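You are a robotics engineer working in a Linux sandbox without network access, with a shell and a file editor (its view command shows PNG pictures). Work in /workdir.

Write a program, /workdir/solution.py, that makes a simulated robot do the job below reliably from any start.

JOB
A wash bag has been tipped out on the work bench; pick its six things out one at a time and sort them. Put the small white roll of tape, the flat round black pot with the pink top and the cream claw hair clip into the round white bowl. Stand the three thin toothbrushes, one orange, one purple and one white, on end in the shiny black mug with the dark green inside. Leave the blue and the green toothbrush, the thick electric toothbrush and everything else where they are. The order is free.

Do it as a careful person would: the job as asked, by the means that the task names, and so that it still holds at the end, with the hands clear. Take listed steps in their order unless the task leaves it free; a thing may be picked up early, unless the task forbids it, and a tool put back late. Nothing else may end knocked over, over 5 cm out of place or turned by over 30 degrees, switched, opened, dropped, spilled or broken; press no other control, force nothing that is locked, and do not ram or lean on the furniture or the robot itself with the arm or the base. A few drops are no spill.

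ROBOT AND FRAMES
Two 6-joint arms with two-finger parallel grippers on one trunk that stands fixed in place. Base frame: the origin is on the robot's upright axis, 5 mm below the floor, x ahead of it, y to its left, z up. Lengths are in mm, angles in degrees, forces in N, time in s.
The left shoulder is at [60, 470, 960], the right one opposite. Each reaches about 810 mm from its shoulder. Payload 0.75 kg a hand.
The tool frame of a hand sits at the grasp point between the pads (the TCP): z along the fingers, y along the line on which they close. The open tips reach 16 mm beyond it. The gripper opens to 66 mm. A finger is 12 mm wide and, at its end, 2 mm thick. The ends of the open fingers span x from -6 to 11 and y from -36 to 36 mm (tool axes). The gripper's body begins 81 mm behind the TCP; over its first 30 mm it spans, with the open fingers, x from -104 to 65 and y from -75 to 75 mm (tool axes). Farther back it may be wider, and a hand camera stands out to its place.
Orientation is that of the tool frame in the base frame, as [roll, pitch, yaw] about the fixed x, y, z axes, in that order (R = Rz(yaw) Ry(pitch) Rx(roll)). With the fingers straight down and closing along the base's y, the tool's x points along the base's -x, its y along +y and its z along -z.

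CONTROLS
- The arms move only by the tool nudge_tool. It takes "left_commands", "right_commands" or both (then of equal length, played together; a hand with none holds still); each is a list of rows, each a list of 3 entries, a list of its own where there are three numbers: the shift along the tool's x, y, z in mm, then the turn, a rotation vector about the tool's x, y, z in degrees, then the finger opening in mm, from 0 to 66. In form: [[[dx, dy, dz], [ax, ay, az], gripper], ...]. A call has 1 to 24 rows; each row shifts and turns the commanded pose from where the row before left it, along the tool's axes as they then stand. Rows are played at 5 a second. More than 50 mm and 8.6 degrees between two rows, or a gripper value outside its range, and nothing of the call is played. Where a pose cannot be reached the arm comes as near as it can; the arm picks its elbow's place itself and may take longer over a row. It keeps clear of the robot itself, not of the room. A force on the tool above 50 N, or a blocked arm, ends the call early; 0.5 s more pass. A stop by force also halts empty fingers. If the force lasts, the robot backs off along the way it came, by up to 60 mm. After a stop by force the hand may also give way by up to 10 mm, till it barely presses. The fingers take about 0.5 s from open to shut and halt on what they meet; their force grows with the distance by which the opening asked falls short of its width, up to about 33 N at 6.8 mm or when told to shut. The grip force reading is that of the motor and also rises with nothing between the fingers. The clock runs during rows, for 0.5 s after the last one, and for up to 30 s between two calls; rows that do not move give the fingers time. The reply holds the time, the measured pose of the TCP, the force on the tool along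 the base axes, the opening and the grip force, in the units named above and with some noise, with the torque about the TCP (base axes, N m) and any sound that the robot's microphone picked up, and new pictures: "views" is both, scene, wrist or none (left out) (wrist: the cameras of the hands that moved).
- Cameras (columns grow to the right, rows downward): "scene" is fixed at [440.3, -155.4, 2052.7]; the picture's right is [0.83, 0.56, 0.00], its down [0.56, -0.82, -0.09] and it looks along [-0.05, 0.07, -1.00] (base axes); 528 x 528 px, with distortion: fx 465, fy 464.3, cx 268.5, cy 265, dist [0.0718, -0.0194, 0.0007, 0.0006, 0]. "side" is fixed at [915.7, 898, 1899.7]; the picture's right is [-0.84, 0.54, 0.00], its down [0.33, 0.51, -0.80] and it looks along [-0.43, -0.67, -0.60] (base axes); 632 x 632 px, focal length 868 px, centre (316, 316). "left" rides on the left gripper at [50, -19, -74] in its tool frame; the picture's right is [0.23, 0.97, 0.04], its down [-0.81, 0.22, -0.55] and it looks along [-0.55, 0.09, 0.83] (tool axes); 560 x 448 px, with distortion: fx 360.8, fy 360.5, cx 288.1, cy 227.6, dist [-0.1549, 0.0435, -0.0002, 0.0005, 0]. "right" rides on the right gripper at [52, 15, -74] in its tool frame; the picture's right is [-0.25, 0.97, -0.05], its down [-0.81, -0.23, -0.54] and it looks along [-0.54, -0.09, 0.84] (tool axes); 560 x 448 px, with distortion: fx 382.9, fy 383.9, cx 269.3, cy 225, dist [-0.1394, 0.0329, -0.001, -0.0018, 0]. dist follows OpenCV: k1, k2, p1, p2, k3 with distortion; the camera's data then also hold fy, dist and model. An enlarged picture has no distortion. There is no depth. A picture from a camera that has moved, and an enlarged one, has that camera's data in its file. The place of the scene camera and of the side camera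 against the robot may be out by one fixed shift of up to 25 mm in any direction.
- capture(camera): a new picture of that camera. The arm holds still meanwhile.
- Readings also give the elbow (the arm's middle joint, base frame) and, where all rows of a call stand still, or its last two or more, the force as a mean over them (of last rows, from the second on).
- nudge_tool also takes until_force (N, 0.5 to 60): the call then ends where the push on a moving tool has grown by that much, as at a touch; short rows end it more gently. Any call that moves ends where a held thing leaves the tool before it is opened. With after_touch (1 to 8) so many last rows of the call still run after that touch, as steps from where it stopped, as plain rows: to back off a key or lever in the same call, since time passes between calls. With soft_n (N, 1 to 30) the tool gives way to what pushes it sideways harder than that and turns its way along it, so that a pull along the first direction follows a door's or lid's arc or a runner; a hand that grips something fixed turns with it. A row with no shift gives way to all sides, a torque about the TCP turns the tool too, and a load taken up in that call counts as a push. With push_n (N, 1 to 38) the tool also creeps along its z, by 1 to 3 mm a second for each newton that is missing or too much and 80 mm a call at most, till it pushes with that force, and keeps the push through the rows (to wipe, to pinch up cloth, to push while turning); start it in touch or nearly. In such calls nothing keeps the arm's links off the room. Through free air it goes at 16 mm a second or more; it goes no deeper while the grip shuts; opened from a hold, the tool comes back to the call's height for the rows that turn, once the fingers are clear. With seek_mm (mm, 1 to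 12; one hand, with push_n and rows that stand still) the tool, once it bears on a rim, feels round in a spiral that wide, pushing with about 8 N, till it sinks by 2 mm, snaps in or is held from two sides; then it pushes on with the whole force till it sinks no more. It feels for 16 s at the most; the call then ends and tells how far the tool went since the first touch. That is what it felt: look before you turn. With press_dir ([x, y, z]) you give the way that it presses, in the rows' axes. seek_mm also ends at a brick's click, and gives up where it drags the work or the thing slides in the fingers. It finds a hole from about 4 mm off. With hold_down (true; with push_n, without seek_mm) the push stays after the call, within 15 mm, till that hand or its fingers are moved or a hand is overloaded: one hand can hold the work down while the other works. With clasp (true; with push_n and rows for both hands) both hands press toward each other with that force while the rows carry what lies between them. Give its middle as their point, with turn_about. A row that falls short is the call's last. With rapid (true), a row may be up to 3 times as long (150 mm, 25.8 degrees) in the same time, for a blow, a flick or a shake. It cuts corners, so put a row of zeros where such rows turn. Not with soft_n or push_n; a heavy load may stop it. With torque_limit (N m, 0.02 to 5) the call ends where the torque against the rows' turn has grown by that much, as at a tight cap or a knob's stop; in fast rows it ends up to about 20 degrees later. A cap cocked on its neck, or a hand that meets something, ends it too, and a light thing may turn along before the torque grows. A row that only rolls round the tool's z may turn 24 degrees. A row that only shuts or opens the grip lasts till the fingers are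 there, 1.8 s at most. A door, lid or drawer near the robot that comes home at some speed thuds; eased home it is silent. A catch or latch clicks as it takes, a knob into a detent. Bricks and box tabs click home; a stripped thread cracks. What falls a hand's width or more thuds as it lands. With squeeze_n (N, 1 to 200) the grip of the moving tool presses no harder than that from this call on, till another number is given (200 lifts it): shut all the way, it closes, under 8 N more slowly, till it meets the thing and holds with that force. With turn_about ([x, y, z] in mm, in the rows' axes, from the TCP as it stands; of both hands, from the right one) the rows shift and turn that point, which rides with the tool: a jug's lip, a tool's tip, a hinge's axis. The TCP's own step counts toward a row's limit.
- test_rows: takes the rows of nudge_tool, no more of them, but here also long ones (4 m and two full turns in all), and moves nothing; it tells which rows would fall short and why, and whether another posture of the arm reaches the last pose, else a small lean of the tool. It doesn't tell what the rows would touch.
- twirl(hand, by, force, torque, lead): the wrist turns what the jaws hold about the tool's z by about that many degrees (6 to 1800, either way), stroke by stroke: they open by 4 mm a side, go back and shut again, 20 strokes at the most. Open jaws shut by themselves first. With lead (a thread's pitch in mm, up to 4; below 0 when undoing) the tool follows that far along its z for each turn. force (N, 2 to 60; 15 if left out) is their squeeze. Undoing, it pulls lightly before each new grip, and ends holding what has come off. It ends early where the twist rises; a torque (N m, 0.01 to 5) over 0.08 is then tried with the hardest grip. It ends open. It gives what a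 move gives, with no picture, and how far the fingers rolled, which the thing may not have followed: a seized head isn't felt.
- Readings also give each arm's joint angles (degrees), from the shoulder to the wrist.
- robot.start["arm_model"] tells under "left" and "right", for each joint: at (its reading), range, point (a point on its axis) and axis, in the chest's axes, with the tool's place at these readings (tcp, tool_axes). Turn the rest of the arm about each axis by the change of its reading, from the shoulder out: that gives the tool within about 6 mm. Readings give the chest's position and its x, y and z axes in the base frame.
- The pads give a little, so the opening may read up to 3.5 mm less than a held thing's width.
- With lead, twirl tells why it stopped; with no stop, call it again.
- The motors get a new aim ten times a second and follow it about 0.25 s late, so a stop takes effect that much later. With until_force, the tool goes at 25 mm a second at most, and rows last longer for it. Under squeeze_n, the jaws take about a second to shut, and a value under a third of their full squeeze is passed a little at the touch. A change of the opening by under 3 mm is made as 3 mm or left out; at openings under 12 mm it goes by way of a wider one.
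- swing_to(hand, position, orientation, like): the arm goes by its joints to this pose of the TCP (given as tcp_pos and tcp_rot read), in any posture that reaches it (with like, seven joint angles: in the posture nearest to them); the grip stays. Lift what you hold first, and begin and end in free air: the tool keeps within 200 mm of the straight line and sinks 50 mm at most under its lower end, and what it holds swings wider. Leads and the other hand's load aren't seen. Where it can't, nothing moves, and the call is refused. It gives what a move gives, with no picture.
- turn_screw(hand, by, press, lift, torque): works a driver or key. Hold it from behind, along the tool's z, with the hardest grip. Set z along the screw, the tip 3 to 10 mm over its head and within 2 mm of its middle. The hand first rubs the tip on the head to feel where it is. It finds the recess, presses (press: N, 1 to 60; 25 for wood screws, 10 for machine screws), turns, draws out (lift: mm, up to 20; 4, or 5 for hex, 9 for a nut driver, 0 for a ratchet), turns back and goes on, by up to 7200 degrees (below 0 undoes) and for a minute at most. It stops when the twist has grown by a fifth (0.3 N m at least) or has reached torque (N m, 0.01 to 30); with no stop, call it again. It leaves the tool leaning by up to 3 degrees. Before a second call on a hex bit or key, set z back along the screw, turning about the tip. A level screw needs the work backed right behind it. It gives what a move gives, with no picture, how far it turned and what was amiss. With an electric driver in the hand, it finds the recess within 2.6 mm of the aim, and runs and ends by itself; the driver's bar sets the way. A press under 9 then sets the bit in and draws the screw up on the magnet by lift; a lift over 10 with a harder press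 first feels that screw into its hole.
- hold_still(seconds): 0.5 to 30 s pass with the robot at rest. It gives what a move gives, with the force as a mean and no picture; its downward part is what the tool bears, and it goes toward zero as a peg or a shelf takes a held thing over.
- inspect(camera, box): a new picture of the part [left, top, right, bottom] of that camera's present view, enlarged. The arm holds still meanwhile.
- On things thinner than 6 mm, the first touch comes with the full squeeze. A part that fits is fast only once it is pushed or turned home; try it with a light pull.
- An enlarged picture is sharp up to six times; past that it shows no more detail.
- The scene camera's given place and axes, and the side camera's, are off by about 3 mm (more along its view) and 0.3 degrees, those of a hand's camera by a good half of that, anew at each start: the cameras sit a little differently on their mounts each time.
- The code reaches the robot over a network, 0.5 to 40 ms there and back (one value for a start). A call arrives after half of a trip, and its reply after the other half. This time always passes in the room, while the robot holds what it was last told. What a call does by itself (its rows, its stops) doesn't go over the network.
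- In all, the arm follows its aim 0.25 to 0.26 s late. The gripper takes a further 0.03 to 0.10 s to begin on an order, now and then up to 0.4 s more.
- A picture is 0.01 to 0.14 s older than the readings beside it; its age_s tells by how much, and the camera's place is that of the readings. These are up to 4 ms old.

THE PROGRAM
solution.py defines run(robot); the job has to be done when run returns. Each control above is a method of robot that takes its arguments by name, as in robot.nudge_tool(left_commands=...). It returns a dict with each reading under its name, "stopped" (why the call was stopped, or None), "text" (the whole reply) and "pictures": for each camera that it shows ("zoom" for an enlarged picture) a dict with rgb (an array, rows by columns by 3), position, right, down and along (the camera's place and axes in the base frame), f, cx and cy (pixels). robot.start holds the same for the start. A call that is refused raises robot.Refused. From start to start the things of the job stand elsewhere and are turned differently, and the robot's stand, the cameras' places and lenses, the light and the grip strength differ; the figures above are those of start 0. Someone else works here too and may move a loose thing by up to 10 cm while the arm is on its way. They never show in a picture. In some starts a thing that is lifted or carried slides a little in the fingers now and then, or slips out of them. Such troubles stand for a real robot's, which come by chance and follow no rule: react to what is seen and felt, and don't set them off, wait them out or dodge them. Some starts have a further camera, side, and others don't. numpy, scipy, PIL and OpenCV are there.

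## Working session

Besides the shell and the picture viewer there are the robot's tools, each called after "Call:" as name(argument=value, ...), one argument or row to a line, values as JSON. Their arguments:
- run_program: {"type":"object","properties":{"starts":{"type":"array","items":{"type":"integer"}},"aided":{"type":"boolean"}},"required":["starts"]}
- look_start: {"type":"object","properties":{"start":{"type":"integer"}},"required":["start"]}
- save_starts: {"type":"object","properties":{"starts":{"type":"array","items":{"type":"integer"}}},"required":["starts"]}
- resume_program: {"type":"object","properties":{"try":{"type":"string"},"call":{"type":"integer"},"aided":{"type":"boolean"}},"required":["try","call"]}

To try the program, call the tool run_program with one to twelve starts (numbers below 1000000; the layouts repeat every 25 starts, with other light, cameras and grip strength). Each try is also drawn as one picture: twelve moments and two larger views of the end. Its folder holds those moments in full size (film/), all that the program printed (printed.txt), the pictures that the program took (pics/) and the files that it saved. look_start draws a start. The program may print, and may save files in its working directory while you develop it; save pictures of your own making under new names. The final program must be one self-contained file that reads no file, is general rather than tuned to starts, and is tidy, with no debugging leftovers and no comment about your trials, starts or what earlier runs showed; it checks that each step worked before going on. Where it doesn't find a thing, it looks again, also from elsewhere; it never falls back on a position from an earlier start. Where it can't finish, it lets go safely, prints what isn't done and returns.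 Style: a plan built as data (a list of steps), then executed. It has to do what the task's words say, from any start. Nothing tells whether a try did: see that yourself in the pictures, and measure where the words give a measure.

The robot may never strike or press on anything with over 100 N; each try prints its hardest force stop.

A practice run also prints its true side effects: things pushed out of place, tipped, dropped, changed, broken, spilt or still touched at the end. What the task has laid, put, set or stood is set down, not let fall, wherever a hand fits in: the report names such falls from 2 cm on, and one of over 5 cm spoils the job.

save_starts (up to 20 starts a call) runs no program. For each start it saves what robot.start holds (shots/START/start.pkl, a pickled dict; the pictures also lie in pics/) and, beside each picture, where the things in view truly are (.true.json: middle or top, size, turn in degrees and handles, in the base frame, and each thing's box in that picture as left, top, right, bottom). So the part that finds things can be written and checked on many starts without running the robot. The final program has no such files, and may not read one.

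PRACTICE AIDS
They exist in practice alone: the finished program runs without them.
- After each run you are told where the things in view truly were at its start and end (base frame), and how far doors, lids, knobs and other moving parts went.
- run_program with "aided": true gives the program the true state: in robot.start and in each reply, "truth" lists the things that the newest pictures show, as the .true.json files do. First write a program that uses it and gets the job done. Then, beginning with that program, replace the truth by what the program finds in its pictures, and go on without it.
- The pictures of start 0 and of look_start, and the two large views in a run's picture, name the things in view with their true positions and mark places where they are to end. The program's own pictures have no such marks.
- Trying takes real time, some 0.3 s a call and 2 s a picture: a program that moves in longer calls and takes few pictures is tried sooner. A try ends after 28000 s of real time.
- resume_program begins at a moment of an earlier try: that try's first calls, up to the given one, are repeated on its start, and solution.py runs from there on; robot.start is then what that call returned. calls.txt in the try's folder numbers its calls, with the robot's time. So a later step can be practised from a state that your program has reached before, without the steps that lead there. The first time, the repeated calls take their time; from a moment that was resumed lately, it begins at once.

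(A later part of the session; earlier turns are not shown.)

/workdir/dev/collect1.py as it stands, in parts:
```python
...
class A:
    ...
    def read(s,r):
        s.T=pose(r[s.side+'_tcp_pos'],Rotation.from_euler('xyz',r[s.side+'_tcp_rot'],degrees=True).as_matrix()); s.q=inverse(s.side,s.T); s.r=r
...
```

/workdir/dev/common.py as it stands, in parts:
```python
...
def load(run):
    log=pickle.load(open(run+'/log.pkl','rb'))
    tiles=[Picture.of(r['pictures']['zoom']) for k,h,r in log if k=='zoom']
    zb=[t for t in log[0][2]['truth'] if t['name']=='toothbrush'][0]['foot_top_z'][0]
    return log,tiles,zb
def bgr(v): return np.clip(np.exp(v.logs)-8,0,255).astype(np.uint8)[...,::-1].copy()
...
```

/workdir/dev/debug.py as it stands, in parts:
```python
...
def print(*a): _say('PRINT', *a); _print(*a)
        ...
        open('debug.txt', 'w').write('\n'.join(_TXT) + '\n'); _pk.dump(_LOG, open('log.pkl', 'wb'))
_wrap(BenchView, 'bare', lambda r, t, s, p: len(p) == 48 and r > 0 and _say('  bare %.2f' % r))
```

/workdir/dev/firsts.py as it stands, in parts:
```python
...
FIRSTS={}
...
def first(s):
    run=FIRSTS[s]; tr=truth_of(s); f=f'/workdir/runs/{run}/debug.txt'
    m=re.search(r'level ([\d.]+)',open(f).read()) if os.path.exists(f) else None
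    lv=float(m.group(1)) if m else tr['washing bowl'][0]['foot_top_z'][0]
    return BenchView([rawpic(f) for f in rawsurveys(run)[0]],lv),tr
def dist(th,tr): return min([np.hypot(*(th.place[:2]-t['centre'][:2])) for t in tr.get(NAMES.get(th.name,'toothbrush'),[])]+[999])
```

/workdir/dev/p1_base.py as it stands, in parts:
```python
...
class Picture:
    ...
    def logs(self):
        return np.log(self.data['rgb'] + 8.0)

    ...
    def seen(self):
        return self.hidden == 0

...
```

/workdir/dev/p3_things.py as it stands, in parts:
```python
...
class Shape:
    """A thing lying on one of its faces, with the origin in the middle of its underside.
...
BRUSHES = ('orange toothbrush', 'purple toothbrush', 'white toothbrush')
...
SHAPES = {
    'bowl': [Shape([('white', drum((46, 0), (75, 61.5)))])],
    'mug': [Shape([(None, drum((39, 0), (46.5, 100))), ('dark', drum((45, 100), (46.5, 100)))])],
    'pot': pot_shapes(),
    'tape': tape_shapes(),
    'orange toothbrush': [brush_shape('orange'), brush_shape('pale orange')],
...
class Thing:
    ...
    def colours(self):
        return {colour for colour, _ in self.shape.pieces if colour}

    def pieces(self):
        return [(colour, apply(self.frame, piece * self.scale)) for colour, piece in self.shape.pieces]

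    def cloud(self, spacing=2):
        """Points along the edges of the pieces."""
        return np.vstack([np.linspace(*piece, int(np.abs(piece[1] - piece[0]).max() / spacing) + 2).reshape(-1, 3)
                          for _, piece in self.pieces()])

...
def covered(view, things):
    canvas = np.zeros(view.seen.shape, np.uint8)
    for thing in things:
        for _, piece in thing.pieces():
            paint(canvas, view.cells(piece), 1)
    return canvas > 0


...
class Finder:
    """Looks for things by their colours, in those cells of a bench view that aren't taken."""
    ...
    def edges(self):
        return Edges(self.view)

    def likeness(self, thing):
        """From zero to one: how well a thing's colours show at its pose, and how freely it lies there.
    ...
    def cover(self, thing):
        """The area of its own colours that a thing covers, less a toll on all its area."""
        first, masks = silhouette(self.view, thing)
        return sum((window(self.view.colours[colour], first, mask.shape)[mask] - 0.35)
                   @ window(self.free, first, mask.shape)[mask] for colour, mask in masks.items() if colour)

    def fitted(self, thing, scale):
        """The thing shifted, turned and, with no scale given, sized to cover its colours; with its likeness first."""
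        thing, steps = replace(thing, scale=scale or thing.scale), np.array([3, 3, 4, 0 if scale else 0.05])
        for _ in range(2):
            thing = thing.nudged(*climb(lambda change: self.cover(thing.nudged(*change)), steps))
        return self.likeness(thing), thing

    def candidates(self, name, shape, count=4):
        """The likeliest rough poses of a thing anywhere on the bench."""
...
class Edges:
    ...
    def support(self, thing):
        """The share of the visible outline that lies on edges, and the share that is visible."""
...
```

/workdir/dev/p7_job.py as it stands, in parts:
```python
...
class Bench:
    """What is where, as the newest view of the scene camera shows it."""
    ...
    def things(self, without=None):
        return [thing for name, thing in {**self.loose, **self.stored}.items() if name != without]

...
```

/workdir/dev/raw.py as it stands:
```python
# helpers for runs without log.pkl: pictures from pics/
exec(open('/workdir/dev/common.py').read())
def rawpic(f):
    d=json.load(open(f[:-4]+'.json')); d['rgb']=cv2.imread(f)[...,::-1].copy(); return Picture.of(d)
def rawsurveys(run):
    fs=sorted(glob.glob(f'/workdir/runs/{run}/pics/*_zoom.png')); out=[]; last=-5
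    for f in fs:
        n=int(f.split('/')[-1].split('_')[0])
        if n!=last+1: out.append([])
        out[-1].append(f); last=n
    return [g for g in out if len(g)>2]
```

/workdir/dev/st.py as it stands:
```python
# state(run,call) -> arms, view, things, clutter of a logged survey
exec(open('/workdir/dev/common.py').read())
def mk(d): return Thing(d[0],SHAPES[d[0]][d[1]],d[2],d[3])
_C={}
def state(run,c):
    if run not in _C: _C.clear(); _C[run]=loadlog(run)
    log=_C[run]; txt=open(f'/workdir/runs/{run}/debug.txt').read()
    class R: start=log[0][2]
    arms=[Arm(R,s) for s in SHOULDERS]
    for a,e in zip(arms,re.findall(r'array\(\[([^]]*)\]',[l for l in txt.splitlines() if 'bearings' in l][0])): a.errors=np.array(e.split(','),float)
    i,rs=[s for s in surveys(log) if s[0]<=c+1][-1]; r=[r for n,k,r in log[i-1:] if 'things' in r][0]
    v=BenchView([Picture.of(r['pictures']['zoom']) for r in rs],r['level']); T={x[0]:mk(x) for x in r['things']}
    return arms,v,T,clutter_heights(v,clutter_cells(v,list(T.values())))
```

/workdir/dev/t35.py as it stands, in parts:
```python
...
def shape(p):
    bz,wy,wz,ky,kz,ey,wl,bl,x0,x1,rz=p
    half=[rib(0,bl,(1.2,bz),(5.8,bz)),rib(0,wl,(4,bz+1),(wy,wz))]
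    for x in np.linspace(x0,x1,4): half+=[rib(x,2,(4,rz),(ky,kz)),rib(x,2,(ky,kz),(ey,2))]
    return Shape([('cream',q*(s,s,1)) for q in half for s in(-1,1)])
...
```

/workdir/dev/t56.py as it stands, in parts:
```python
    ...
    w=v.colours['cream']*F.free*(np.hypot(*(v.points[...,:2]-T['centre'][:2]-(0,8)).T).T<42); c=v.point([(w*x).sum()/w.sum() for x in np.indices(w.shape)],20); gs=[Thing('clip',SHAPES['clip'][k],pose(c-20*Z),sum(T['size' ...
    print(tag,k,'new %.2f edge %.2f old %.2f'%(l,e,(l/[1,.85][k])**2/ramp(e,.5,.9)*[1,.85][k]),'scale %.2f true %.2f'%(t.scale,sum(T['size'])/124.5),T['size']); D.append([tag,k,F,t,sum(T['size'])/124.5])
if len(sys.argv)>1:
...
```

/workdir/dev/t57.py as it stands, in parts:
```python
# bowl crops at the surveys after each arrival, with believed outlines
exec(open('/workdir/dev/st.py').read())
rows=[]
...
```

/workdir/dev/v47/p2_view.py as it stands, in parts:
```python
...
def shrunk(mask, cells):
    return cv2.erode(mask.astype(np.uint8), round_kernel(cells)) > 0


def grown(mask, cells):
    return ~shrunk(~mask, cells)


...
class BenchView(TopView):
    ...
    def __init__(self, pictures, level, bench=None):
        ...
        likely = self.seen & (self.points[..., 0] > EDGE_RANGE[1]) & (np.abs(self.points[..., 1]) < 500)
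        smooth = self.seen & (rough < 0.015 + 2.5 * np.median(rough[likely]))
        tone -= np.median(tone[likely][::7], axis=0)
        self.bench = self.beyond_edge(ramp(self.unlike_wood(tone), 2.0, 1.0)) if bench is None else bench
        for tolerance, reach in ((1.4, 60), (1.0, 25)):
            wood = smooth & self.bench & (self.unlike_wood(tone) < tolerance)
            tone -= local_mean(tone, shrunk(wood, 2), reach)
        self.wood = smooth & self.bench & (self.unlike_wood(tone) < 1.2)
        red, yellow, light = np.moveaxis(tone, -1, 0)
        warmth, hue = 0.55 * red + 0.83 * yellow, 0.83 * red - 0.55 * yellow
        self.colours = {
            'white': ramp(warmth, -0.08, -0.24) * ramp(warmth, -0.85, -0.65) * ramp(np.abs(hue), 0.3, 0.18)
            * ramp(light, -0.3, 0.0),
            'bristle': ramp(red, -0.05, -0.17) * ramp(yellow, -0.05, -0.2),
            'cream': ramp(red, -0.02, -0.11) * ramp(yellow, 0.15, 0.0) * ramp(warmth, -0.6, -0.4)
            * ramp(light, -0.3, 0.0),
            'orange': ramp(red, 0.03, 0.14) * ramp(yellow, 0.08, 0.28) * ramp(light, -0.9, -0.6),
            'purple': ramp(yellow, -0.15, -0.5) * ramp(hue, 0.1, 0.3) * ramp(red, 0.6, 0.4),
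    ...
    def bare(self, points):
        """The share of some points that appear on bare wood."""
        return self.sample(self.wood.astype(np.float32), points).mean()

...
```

View /tmp/a.png

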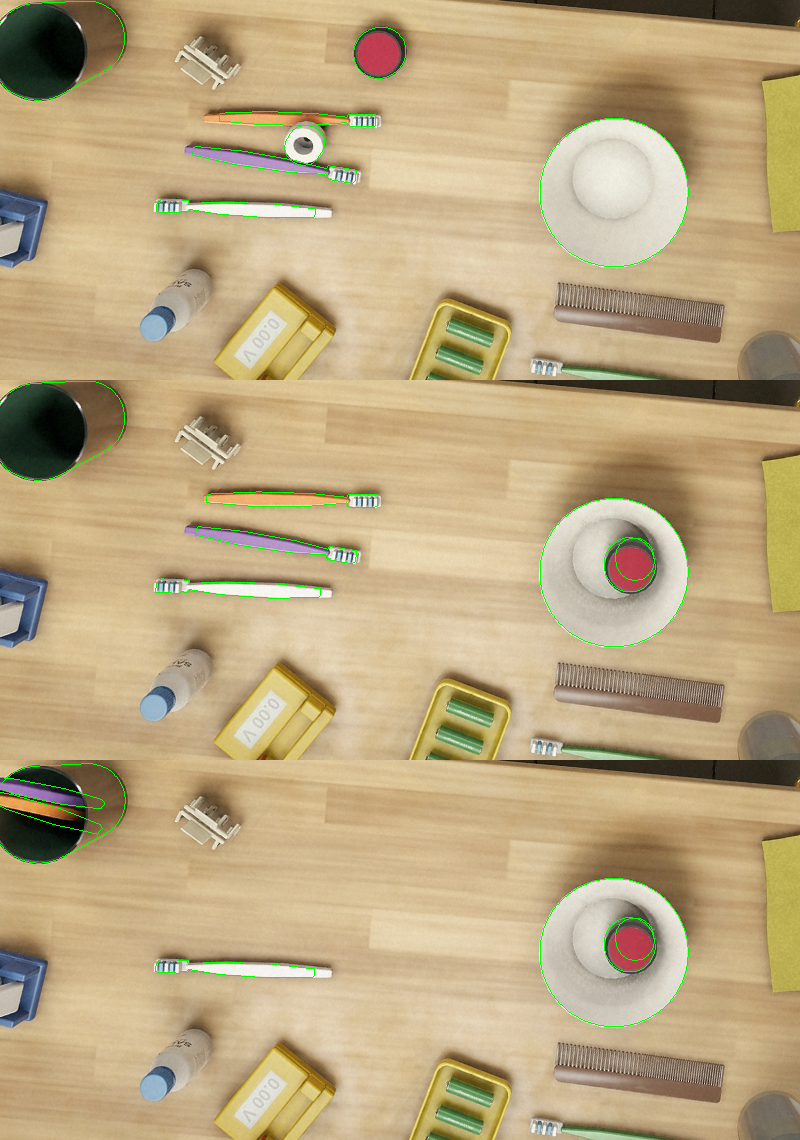

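```bash
cd /workdir; cat dev/firsts.py; cat dev/t48.py; cat > dev/t76.py <<'EOF'
exec(open('/workdir/dev/st.py').read())
arms,v,T,cl=state('049_start724',141)
for n,t in T.items(): print(n,'bare %.2f'%v.bare(t.cloud(8)))
s=np.s_[90:470,200:1000]
L=[bgr(v)[s]]+[np.repeat((255*x[s]).astype(np.uint8)[...,None],3,2) for x in (v.wood,v.colours['white'],v.colours['cream'],v.colours['purple'],v.colours['orange'])]
cv2.imwrite('/tmp/a.png',cv2.resize(np.vstack([np.hstack(L[i:i+2]) for i in (0,2,4)]),None,fx=.8,fy=.8,interpolation=cv2.INTER_AREA))
F=Finder(v,grown(covered(v,list(T.values())),1))
for k,sh in enumerate(SHAPES['clip']):
    for g in F.candidates('clip',sh):
        l,t=F.fitted(g,None); print(k,'%.2f'%l,t.place,'%.2f'%t.scale,'edge %.2f'%F.edges.support(t)[0])
print('wood tone',np.median(v.logs[v.wood],axis=0)@np.array([[1,-1,0],[0,1,-1]]).T*100)
EOF
OMP_NUM_THREADS=1 python3 dev/t76.py
```

```text
# first surveys of all runs (one per start number) with the layout's truth
exec(open('/workdir/dev/raw.py').read())
import os
NAMES={'tape':'tape roll','bowl':'washing bowl','pot':'gel pot','clip':'hair clip','mug':'tooth mug'}
FIRSTS={}
for d in sorted(glob.glob('/workdir/runs/*_start*')):
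    run=d.split('/')[-1]; n=int(run[:3])
    if n>=8 and n not in(11,15,19) and rawsurveys(run): FIRSTS[int(run.split('start')[1])]=run
def truth_of(s):
    out={}
    for f in glob.glob(f'/workdir/shots/{s%25}/pics/*.true.json')+glob.glob(f'/workdir/shots/{1000+s%25}/pics/*.true.json'):
        for t in json.load(open(f))['things']: out.setdefault(t['name'],[]).append(t)
    return out
def first(s):
    run=FIRSTS[s]; tr=truth_of(s); f=f'/workdir/runs/{run}/debug.txt'
    m=re.search(r'level ([\d.]+)',open(f).read()) if os.path.exists(f) else None
    lv=float(m.group(1)) if m else tr['washing bowl'][0]['foot_top_z'][0]
    return BenchView([rawpic(f) for f in rawsurveys(run)[0]],lv),tr
def dist(th,tr): return min([np.hypot(*(th.place[:2]-t['centre'][:2])) for t in tr.get(NAMES.get(th.name,'toothbrush'),[])]+[999])
exec(open('/workdir/dev/firsts.py').read())
ss=sorted(FIRSTS,key=lambda s:(s%25,s))[int(sys.argv[1])::2]
for s in ss:
    v,tr=first(s); B=Bench(v)
    F=Finder(v,grown(covered(v,[t for n,t in B.loose.items() if n not in('tape','clip')]),1))
    line='%2d %4d'%(s%25,s)
    for name in ('tape','clip'):
        fits=[(i,)+F.fitted(g,None) for i,sh in enumerate(SHAPES[name]) for g in F.candidates(name,sh)]
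        other='clip' if name=='tape' else 'tape'
        kind=lambda t: 0 if dist(t,tr)<38 and dist(t,tr)<dist(replace(t,name=other),tr) else 1 if dist(replace(t,name=other),tr)<38 else 2
        line+=' | '+name
        for k in range(3):
            b=max([f for f in fits if kind(f[2])==k]+[(9,0,None)],key=lambda f:f[1]); line+=' %.2f/%d'%(b[1],b[0])
            if k==0 and b[2] is not None:
                im=bgr(v); r,c=v.cells(b[2].place+b[2].height/2*Z).astype(int); crop=cv2.resize(window(im,(r-50,c-50),(100,100)),None,fx=2,fy=2)
                m=cv2.resize(window(covered(v,[b[2]]).astype(np.uint8),(r-50,c-50),(100,100)),None,fx=2,fy=2,interpolation=0)
                if name=='clip': cv2.drawContours(crop,cv2.findContours(m,1,1)[0],-1,(0,160,0),1)
                cv2.putText(crop,'%d %.2f'%(s,b[1]),(2,12),0,.45,(0,0,255)); cv2.imwrite(f'/tmp/f_{name}_{s%25:02d}_{s}.png',crop)
    print(line,flush=True)
bowl bare 0.22
mug bare 0.23
orange toothbrush bare 0.03
purple toothbrush bare 0.00
white toothbrush bare 0.00
clip bare 0.06
tape bare 0.00
pot bare 0.00
0 0.18 [ 613.3 -197.3  833. ] 0.84 edge 0.56
0 0.00 [ 536.6 -521.7  833. ] 1.22 edge 0.36
0 0.00 [ 520.6 -485.9  833. ] 1.22 edge 0.36
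0 0.05 [ 781.9 -614.8  833. ] 1.22 edge 0.51
1 0.00 [ 775.9 -619.5  833. ] 1.22 edge 0.42
1 0.00 [ 530.3 -516.3  833. ] 1.22 edge 0.31
1 0.07 [ 611.4 -197.6  833. ] 0.82 edge 0.53
1 0.14 [ 721.6 -414.5  833. ] 1.02 edge 0.52
2 0.12 [ 609.7 -194.1  833. ] 0.85 edge 0.55
2 0.00 [ 534.4 -513.8  833. ] 1.22 edge 0.35
2 0.00 [ 534.1 -512.7  833. ] 1.22 edge 0.35
2 0.00 [ 518.7 -477.1  833. ] 1.22 edge 0.33
3 0.00 [ 608.5 -193.2  833. ] 0.83 edge 0.49
3 0.00 [ 534.2 -514.2  833. ] 1.22 edge 0.38
3 0.00 [ 517.1 -460.   833. ] 1.22 edge 0.38
3 0.06 [ 713.9 -400.2  833. ] 1.14 edge 0.50
wood tone [13.4 30.1]
```

View /tmp/a.png

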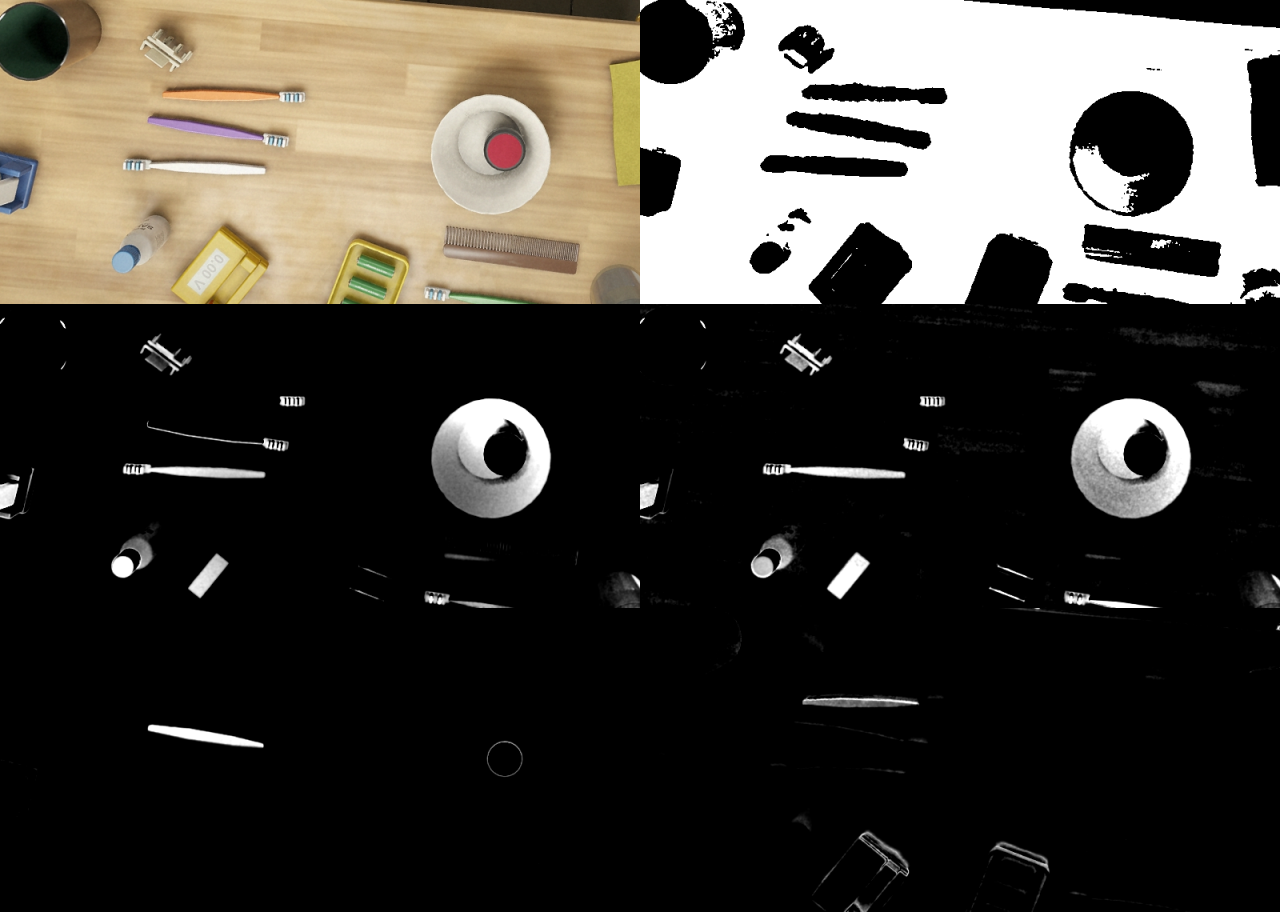

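```bash
cd /workdir && cat > dev/t77.py <<'EOF'
exec(open('/workdir/dev/firsts.py').read())
v,tr=first(724); F=Finder(v,np.zeros(v.seen.shape,bool))
for n in BRUSHES+('clip',):
    for k,sh in enumerate(SHAPES[n]):
        for g in F.candidates(n,sh):
            l,t=F.fitted(g,None)
            if dist(t,tr)<40: print(n,k,'%.2f'%l,t.place,'%.2f'%t.scale,'edge %.2f'%F.edges.support(t)[0],'cover',round(F.cover(t)),[round(F.cover(F.fitted(t,s)[1])) for s in (.83,.87,.91,.95,1)])
B=Bench(v); print({n:round(t.scale,2) for n,t in B.loose.items()},B.recognised)
cv2.imwrite('/tmp/a.png',np.vstack([(255*x[90:330,200:700]).astype(np.uint8) for x in (B.strangers,v.colours['bristle'])]))
print(tr['hair clip'][0])
EOF
OMP_NUM_THREADS=1 python3 dev/t77.py
```

```text
orange toothbrush 0 0.54 [ 397.7 -160.2  833. ] 0.82 edge 0.88 cover 348 [348, 321, 292, 258, 181]
orange toothbrush 1 0.52 [ 398.3 -166.3  833. ] 0.92 edge 0.85 cover 861 [821, 861, 860, 853, 777]
orange toothbrush 1 0.54 [ 397.9 -165.4  833. ] 0.90 edge 0.86 cover 863 [816, 860, 870, 853, 777]
purple toothbrush 0 0.63 [ 442.  -184.8  833. ] 0.88 edge 0.91 cover 900 [884, 900, 893, 864, 776]
purple toothbrush 0 0.63 [ 442.3 -184.8  833. ] 0.88 edge 0.91 cover 901 [884, 901, 896, 863, 776]
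white toothbrush 0 0.63 [ 487.4 -222.8  833. ] 0.83 edge 0.93 cover 690 [690, 678, 651, 604, 535]
{'bowl': 0.93, 'mug': 0.95, 'pot': 0.89, 'tape': 0.86, 'orange toothbrush': np.float64(0.83), 'purple toothbrush': 0.88, 'white toothbrush': 0.83} {'bowl', 'mug', 'tape', 'pot'}
{'name': 'hair clip', 'centre': [345.0, -241.0, 838.0], 'size': [54.0, 26.0, 38.0], 'yaw': -126.0, 'tilt': 0, 'foot_top_z': [819.0, 857.0], 'box': [397, 410, 427, 447]}
```

View /tmp/a.png

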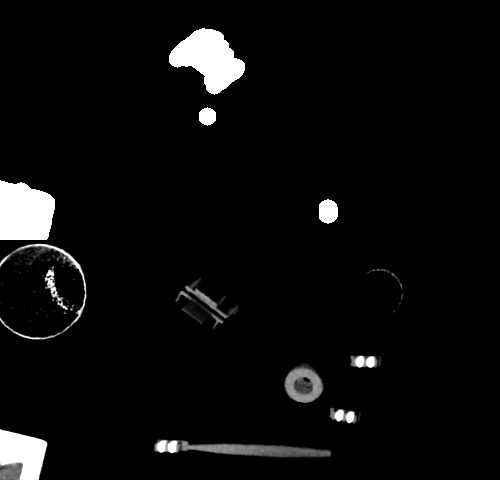

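```bash
cd /workdir && cat > dev/t78.py <<'EOF'
# tone statistics of first views
exec(open('/workdir/dev/firsts.py').read())
exec(open('/workdir/dev/p2_view.py').read().replace("        red, yellow, light = np.moveaxis(tone, -1, 0)\n        warmth","        self.tone=tone\n        red, yellow, light = np.moveaxis(tone, -1, 0)\n        warmth"))
out={}
for s in sorted(FIRSTS)[int(sys.argv[1])::2]:
    v,tr=first(s); B=Bench(v); r=dict(wood=np.median(v.logs[v.wood&(v.points[...,0]<620)&(abs(v.points[...,1])<400)],axis=0))
    for n,t in B.loose.items():
        F=Finder(v,grown(covered(v,B.things(without=n)),1)&((v.colours['hollow']<.5)|(n!='tape')))
        part=replace(t,shape=Shape(t.shape.pieces[:3])) if n in BRUSHES else t
        r[n]=dict(like=F.likeness(t),scale=t.scale,tone=np.median(v.tone[shrunk(covered(v,[part]),1)],axis=0),d=dist(t,tr),bare=v.bare(t.cloud(8)))
    r['L']=tr['toothbrush'][0]['size'][0]; out[s]=r
pickle.dump(out,open(f'/tmp/tones{sys.argv[1]}.pkl','wb'))
EOF
(OMP_NUM_THREADS=1 python3 dev/t78.py 0 & OMP_NUM_THREADS=1 python3 dev/t78.py 1; wait)
cat > dev/t79.py <<'EOF'
import pickle,numpy as np
np.set_printoptions(suppress=True,precision=2,linewidth=220)
D={**pickle.load(open('/tmp/tones0.pkl','rb')),**pickle.load(open('/tmp/tones1.pkl','rb'))}
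W=lambda r: r['bowl']['tone']@(.55,.83,0)
S=sorted(D,key=lambda s:-W(D[s])); print(len(S),np.percentile([W(r) for r in D.values()],[0,5,25,50,75,95,100]))
N=('bowl','mug','pot','tape','clip','orange toothbrush','purple toothbrush','white toothbrush')
for s in S[:10]+S[len(S)//2:][:3]+S[-5:]:
    r=D[s]; print('%4d'%s,'%.2f'%W(r),r['bowl']['tone'],'wood',(np.exp(r['wood'])-8).round(),'like',np.array([r[n]['like'] if n in r else 0 for n in N]),'bare %.2f'%r['bowl']['bare'],'dL',np.array([round(r[n]['scale']*184-r['L']) for n in N[5:] if n in r]))
for n in N: print(n,[(s,round(float(D[s][n]['like']),2) if n in D[s] else 0,round(float(W(D[s])),2)) for s in sorted(D,key=lambda s:D[s][n]['like'] if n in D[s] else 0)[:6]],'far',[s for s in D if n in D[s] and D[s][n]['d']>40])
EOF
python3 dev/t79.py
```

```text
97 [-0.45 -0.41 -0.37 -0.33 -0.3  -0.26 -0.23]
 724 -0.23 [-0.11 -0.2   0.27] wood [207. 182. 137.] like [0.8  0.95 0.82 0.69 0.   0.53 0.63 0.63] bare 0.19 dL [-22 -14 -22]
 620 -0.23 [-0.16 -0.17  0.27] wood [153. 127. 103.] like [0.8  0.96 0.78 0.77 0.86 0.74 0.84 0.79] bare 0.00 dL [-1 -3 -3]
  19 -0.26 [-0.15 -0.21  0.41] wood [178. 165. 140.] like [0.98 0.96 0.8  0.81 0.9  0.7  0.81 0.78] bare 0.00 dL [-2 -2 -2]
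1021 -0.26 [-0.13 -0.22  0.4 ] wood [150. 134. 100.] like [0.97 0.91 0.82 0.82 0.87 0.77 0.79 0.79] bare 0.00 dL [-1 -4 -4]
 721 -0.26 [-0.18 -0.2   0.35] wood [173. 133. 106.] like [0.99 0.87 0.89 0.88 0.86 0.86 0.82 0.78] bare 0.00 dL [-3 -5 -5]
 113 -0.26 [-0.15 -0.22  0.29] wood [182. 145. 115.] like [0.93 0.96 0.78 0.79 0.91 0.69 0.83 0.82] bare 0.00 dL [-3 -2 -3]
1024 -0.26 [-0.18 -0.2   0.43] wood [194. 152. 118.] like [0.96 0.96 0.74 0.8  0.92 0.72 0.85 0.82] bare 0.00 dL [-7 -7 -5]
  22 -0.27 [-0.2  -0.19  0.45] wood [135. 110.  81.] like [0.95 0.95 0.83 0.77 0.91 0.89 0.9  0.89] bare 0.00 dL [-1 -1 -1]
 513 -0.27 [-0.14 -0.23  0.28] wood [186. 158. 118.] like [0.97 0.95 0.73 0.72 0.86 0.63 0.78 0.53] bare 0.00 dL [-1 -3 -3]
 218 -0.27 [-0.15 -0.22  0.47] wood [169. 145. 104.] like [0.99 0.91 0.83 0.78 0.86 0.69 0.8  0.85] bare 0.00 dL [-7 -7 -3]
 207 -0.33 [-0.18 -0.28  0.58] wood [132. 105.  80.] like [0.99 0.88 0.79 0.76 0.94 0.88 0.9  0.86] bare 0.00 dL [-2 -2 -2]
 715 -0.33 [-0.2  -0.27  0.53] wood [141. 117.  77.] like [0.98 0.94 0.73 0.85 0.93 0.91 0.95 0.91] bare 0.00 dL [0 0 0]
 215 -0.33 [-0.18 -0.28  0.42] wood [181. 147. 105.] like [0.99 0.95 0.83 0.77 0.9  0.84 0.89 0.84] bare 0.00 dL [ 0 -1 -1]
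  10 -0.41 [-0.26 -0.32  0.54] wood [137. 103.  69.] like [0.96 0.9  0.79 0.8  0.93 0.88 0.93 0.87] bare 0.00 dL [-1 -1 -1]
   4 -0.41 [-0.17 -0.38  0.45] wood [149. 120.  77.] like [1.   0.89 0.83 0.78 0.91 0.81 0.88 0.88] bare 0.00 dL [0 0 0]
1002 -0.42 [-0.18 -0.38  0.52] wood [146. 122.  72.] like [0.99 0.94 0.81 0.86 0.91 0.83 0.88 0.88] bare 0.00 dL [0 0 1]
 102 -0.43 [-0.2  -0.39  0.38] wood [170. 126.  81.] like [0.99 0.89 0.83 0.83 0.85 0.73 0.92 0.89] bare 0.00 dL [-2 -2 -2]
  20 -0.45 [-0.18 -0.43  0.44] wood [188. 143.  80.] like [0.99 0.88 0.74 0.94 0.92 0.8  0.89 0.84] bare 0.00 dL [-2  0 -2]
bowl [(724, 0.8, -0.23), (620, 0.8, -0.23), (113, 0.93, -0.26), (1022, 0.93, -0.29), (22, 0.95, -0.27), (1000, 0.96, -0.28)] far [312, 512, 712]
mug [(1005, 0, -0.3), (21, 0.78, -0.31), (211, 0.79, -0.38), (8, 0.81, -0.35), (621, 0.86, -0.37), (721, 0.87, -0.26)] far [312, 512, 712]
pot [(124, 0.64, -0.36), (515, 0.69, -0.37), (14, 0.69, -0.35), (12, 0.7, -0.37), (623, 0.7, -0.29), (402, 0.72, -0.31)] far [312, 512, 712]
tape [(1037, 0.64, -0.34), (15, 0.66, -0.4), (410, 0.67, -0.38), (724, 0.69, -0.23), (712, 0.7, -0.33), (622, 0.7, -0.34)] far [312, 512, 712]
clip [(724, 0, -0.23), (509, 0.76, -0.34), (18, 0.8, -0.34), (9, 0.81, -0.29), (12, 0.82, -0.37), (17, 0.82, -0.35)] far [312, 512, 712]
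orange toothbrush [(407, 0.52, -0.39), (724, 0.53, -0.23), (31, 0.62, -0.36), (513, 0.63, -0.27), (1026, 0.65, -0.33), (623, 0.67, -0.29)] far [312, 512, 712]
purple toothbrush [(724, 0.63, -0.23), (16, 0.74, -0.3), (223, 0.75, -0.3), (509, 0.78, -0.34), (513, 0.78, -0.27), (31, 0.78, -0.36)] far [312, 512, 712]
white toothbrush [(513, 0.53, -0.27), (724, 0.63, -0.23), (16, 0.72, -0.3), (223, 0.76, -0.3), (1037, 0.77, -0.34), (19, 0.78, -0.26)] far [312, 512, 712]
```

```bash
cd /workdir && ls dev | head -120 && wc -l dev/p*.py solution.py
```

```text
an.py
an2.sh
build.sh
collect1.py
common.py
debug.py
errs.pkl
exp_base.py
firsts.py
inject.py
inject2.py
inject3.py
inmug.py
kin0.py
mkmounts.py
mkstates.py
mont.py
mv.py
offs.npy
p1_base.py
p2_view.py
p3_things.py
p4_calib.py
p5_arm.py
p6_plan.py
p7_job.py
pics.py
probe.py
probe2.py
probe3.py
raw.py
reg0.py
st.py
states.pkl
sub.py
t1.py
t10.py
t11.py
t12.py
t13.py
t14.py
t15.py
t16.py
t17.py
t18.py
t19.py
t2.py
t20.py
t21.py
t22.py
t23.py
t3.py
t30.py
t31.py
t32.py
t33.py
t34.py
t35.py
t36.py
t37.py
t38.py
t39.py
t4.py
t40.py
t41.py
t42.py
t43.py
t44.py
t45.py
t46.py
t47.py
t48.py
t49.py
t5.py
t50.py
t51.py
t52.py
t53.py
t54.py
t55.py
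t56.py
t57.py
t58.py
t59.py
t6.py
t60.py
t61.py
t62.py
t63.py
t64.py
t65.py
t66.py
t67.py
t68.py
t69.py
t7.py
t70.py
t71.py
t72.py
t73.py
t74.py
t75.py
t76.py
t77.py
t78.py
t79.py
t8.py
t9.py
v1
v2
v3
v4
v45
v46
v47
   185 dev/p1_base.py
   146 dev/p2_view.py
   344 dev/p3_things.py
   145 dev/p4_calib.py
   141 dev/p5_arm.py
   242 dev/p6_plan.py
   392 dev/p7_job.py
    12 dev/pics.py
     4 dev/probe.py
    21 dev/probe2.py
    17 dev/probe3.py
  1595 solution.py
  3244 total
```

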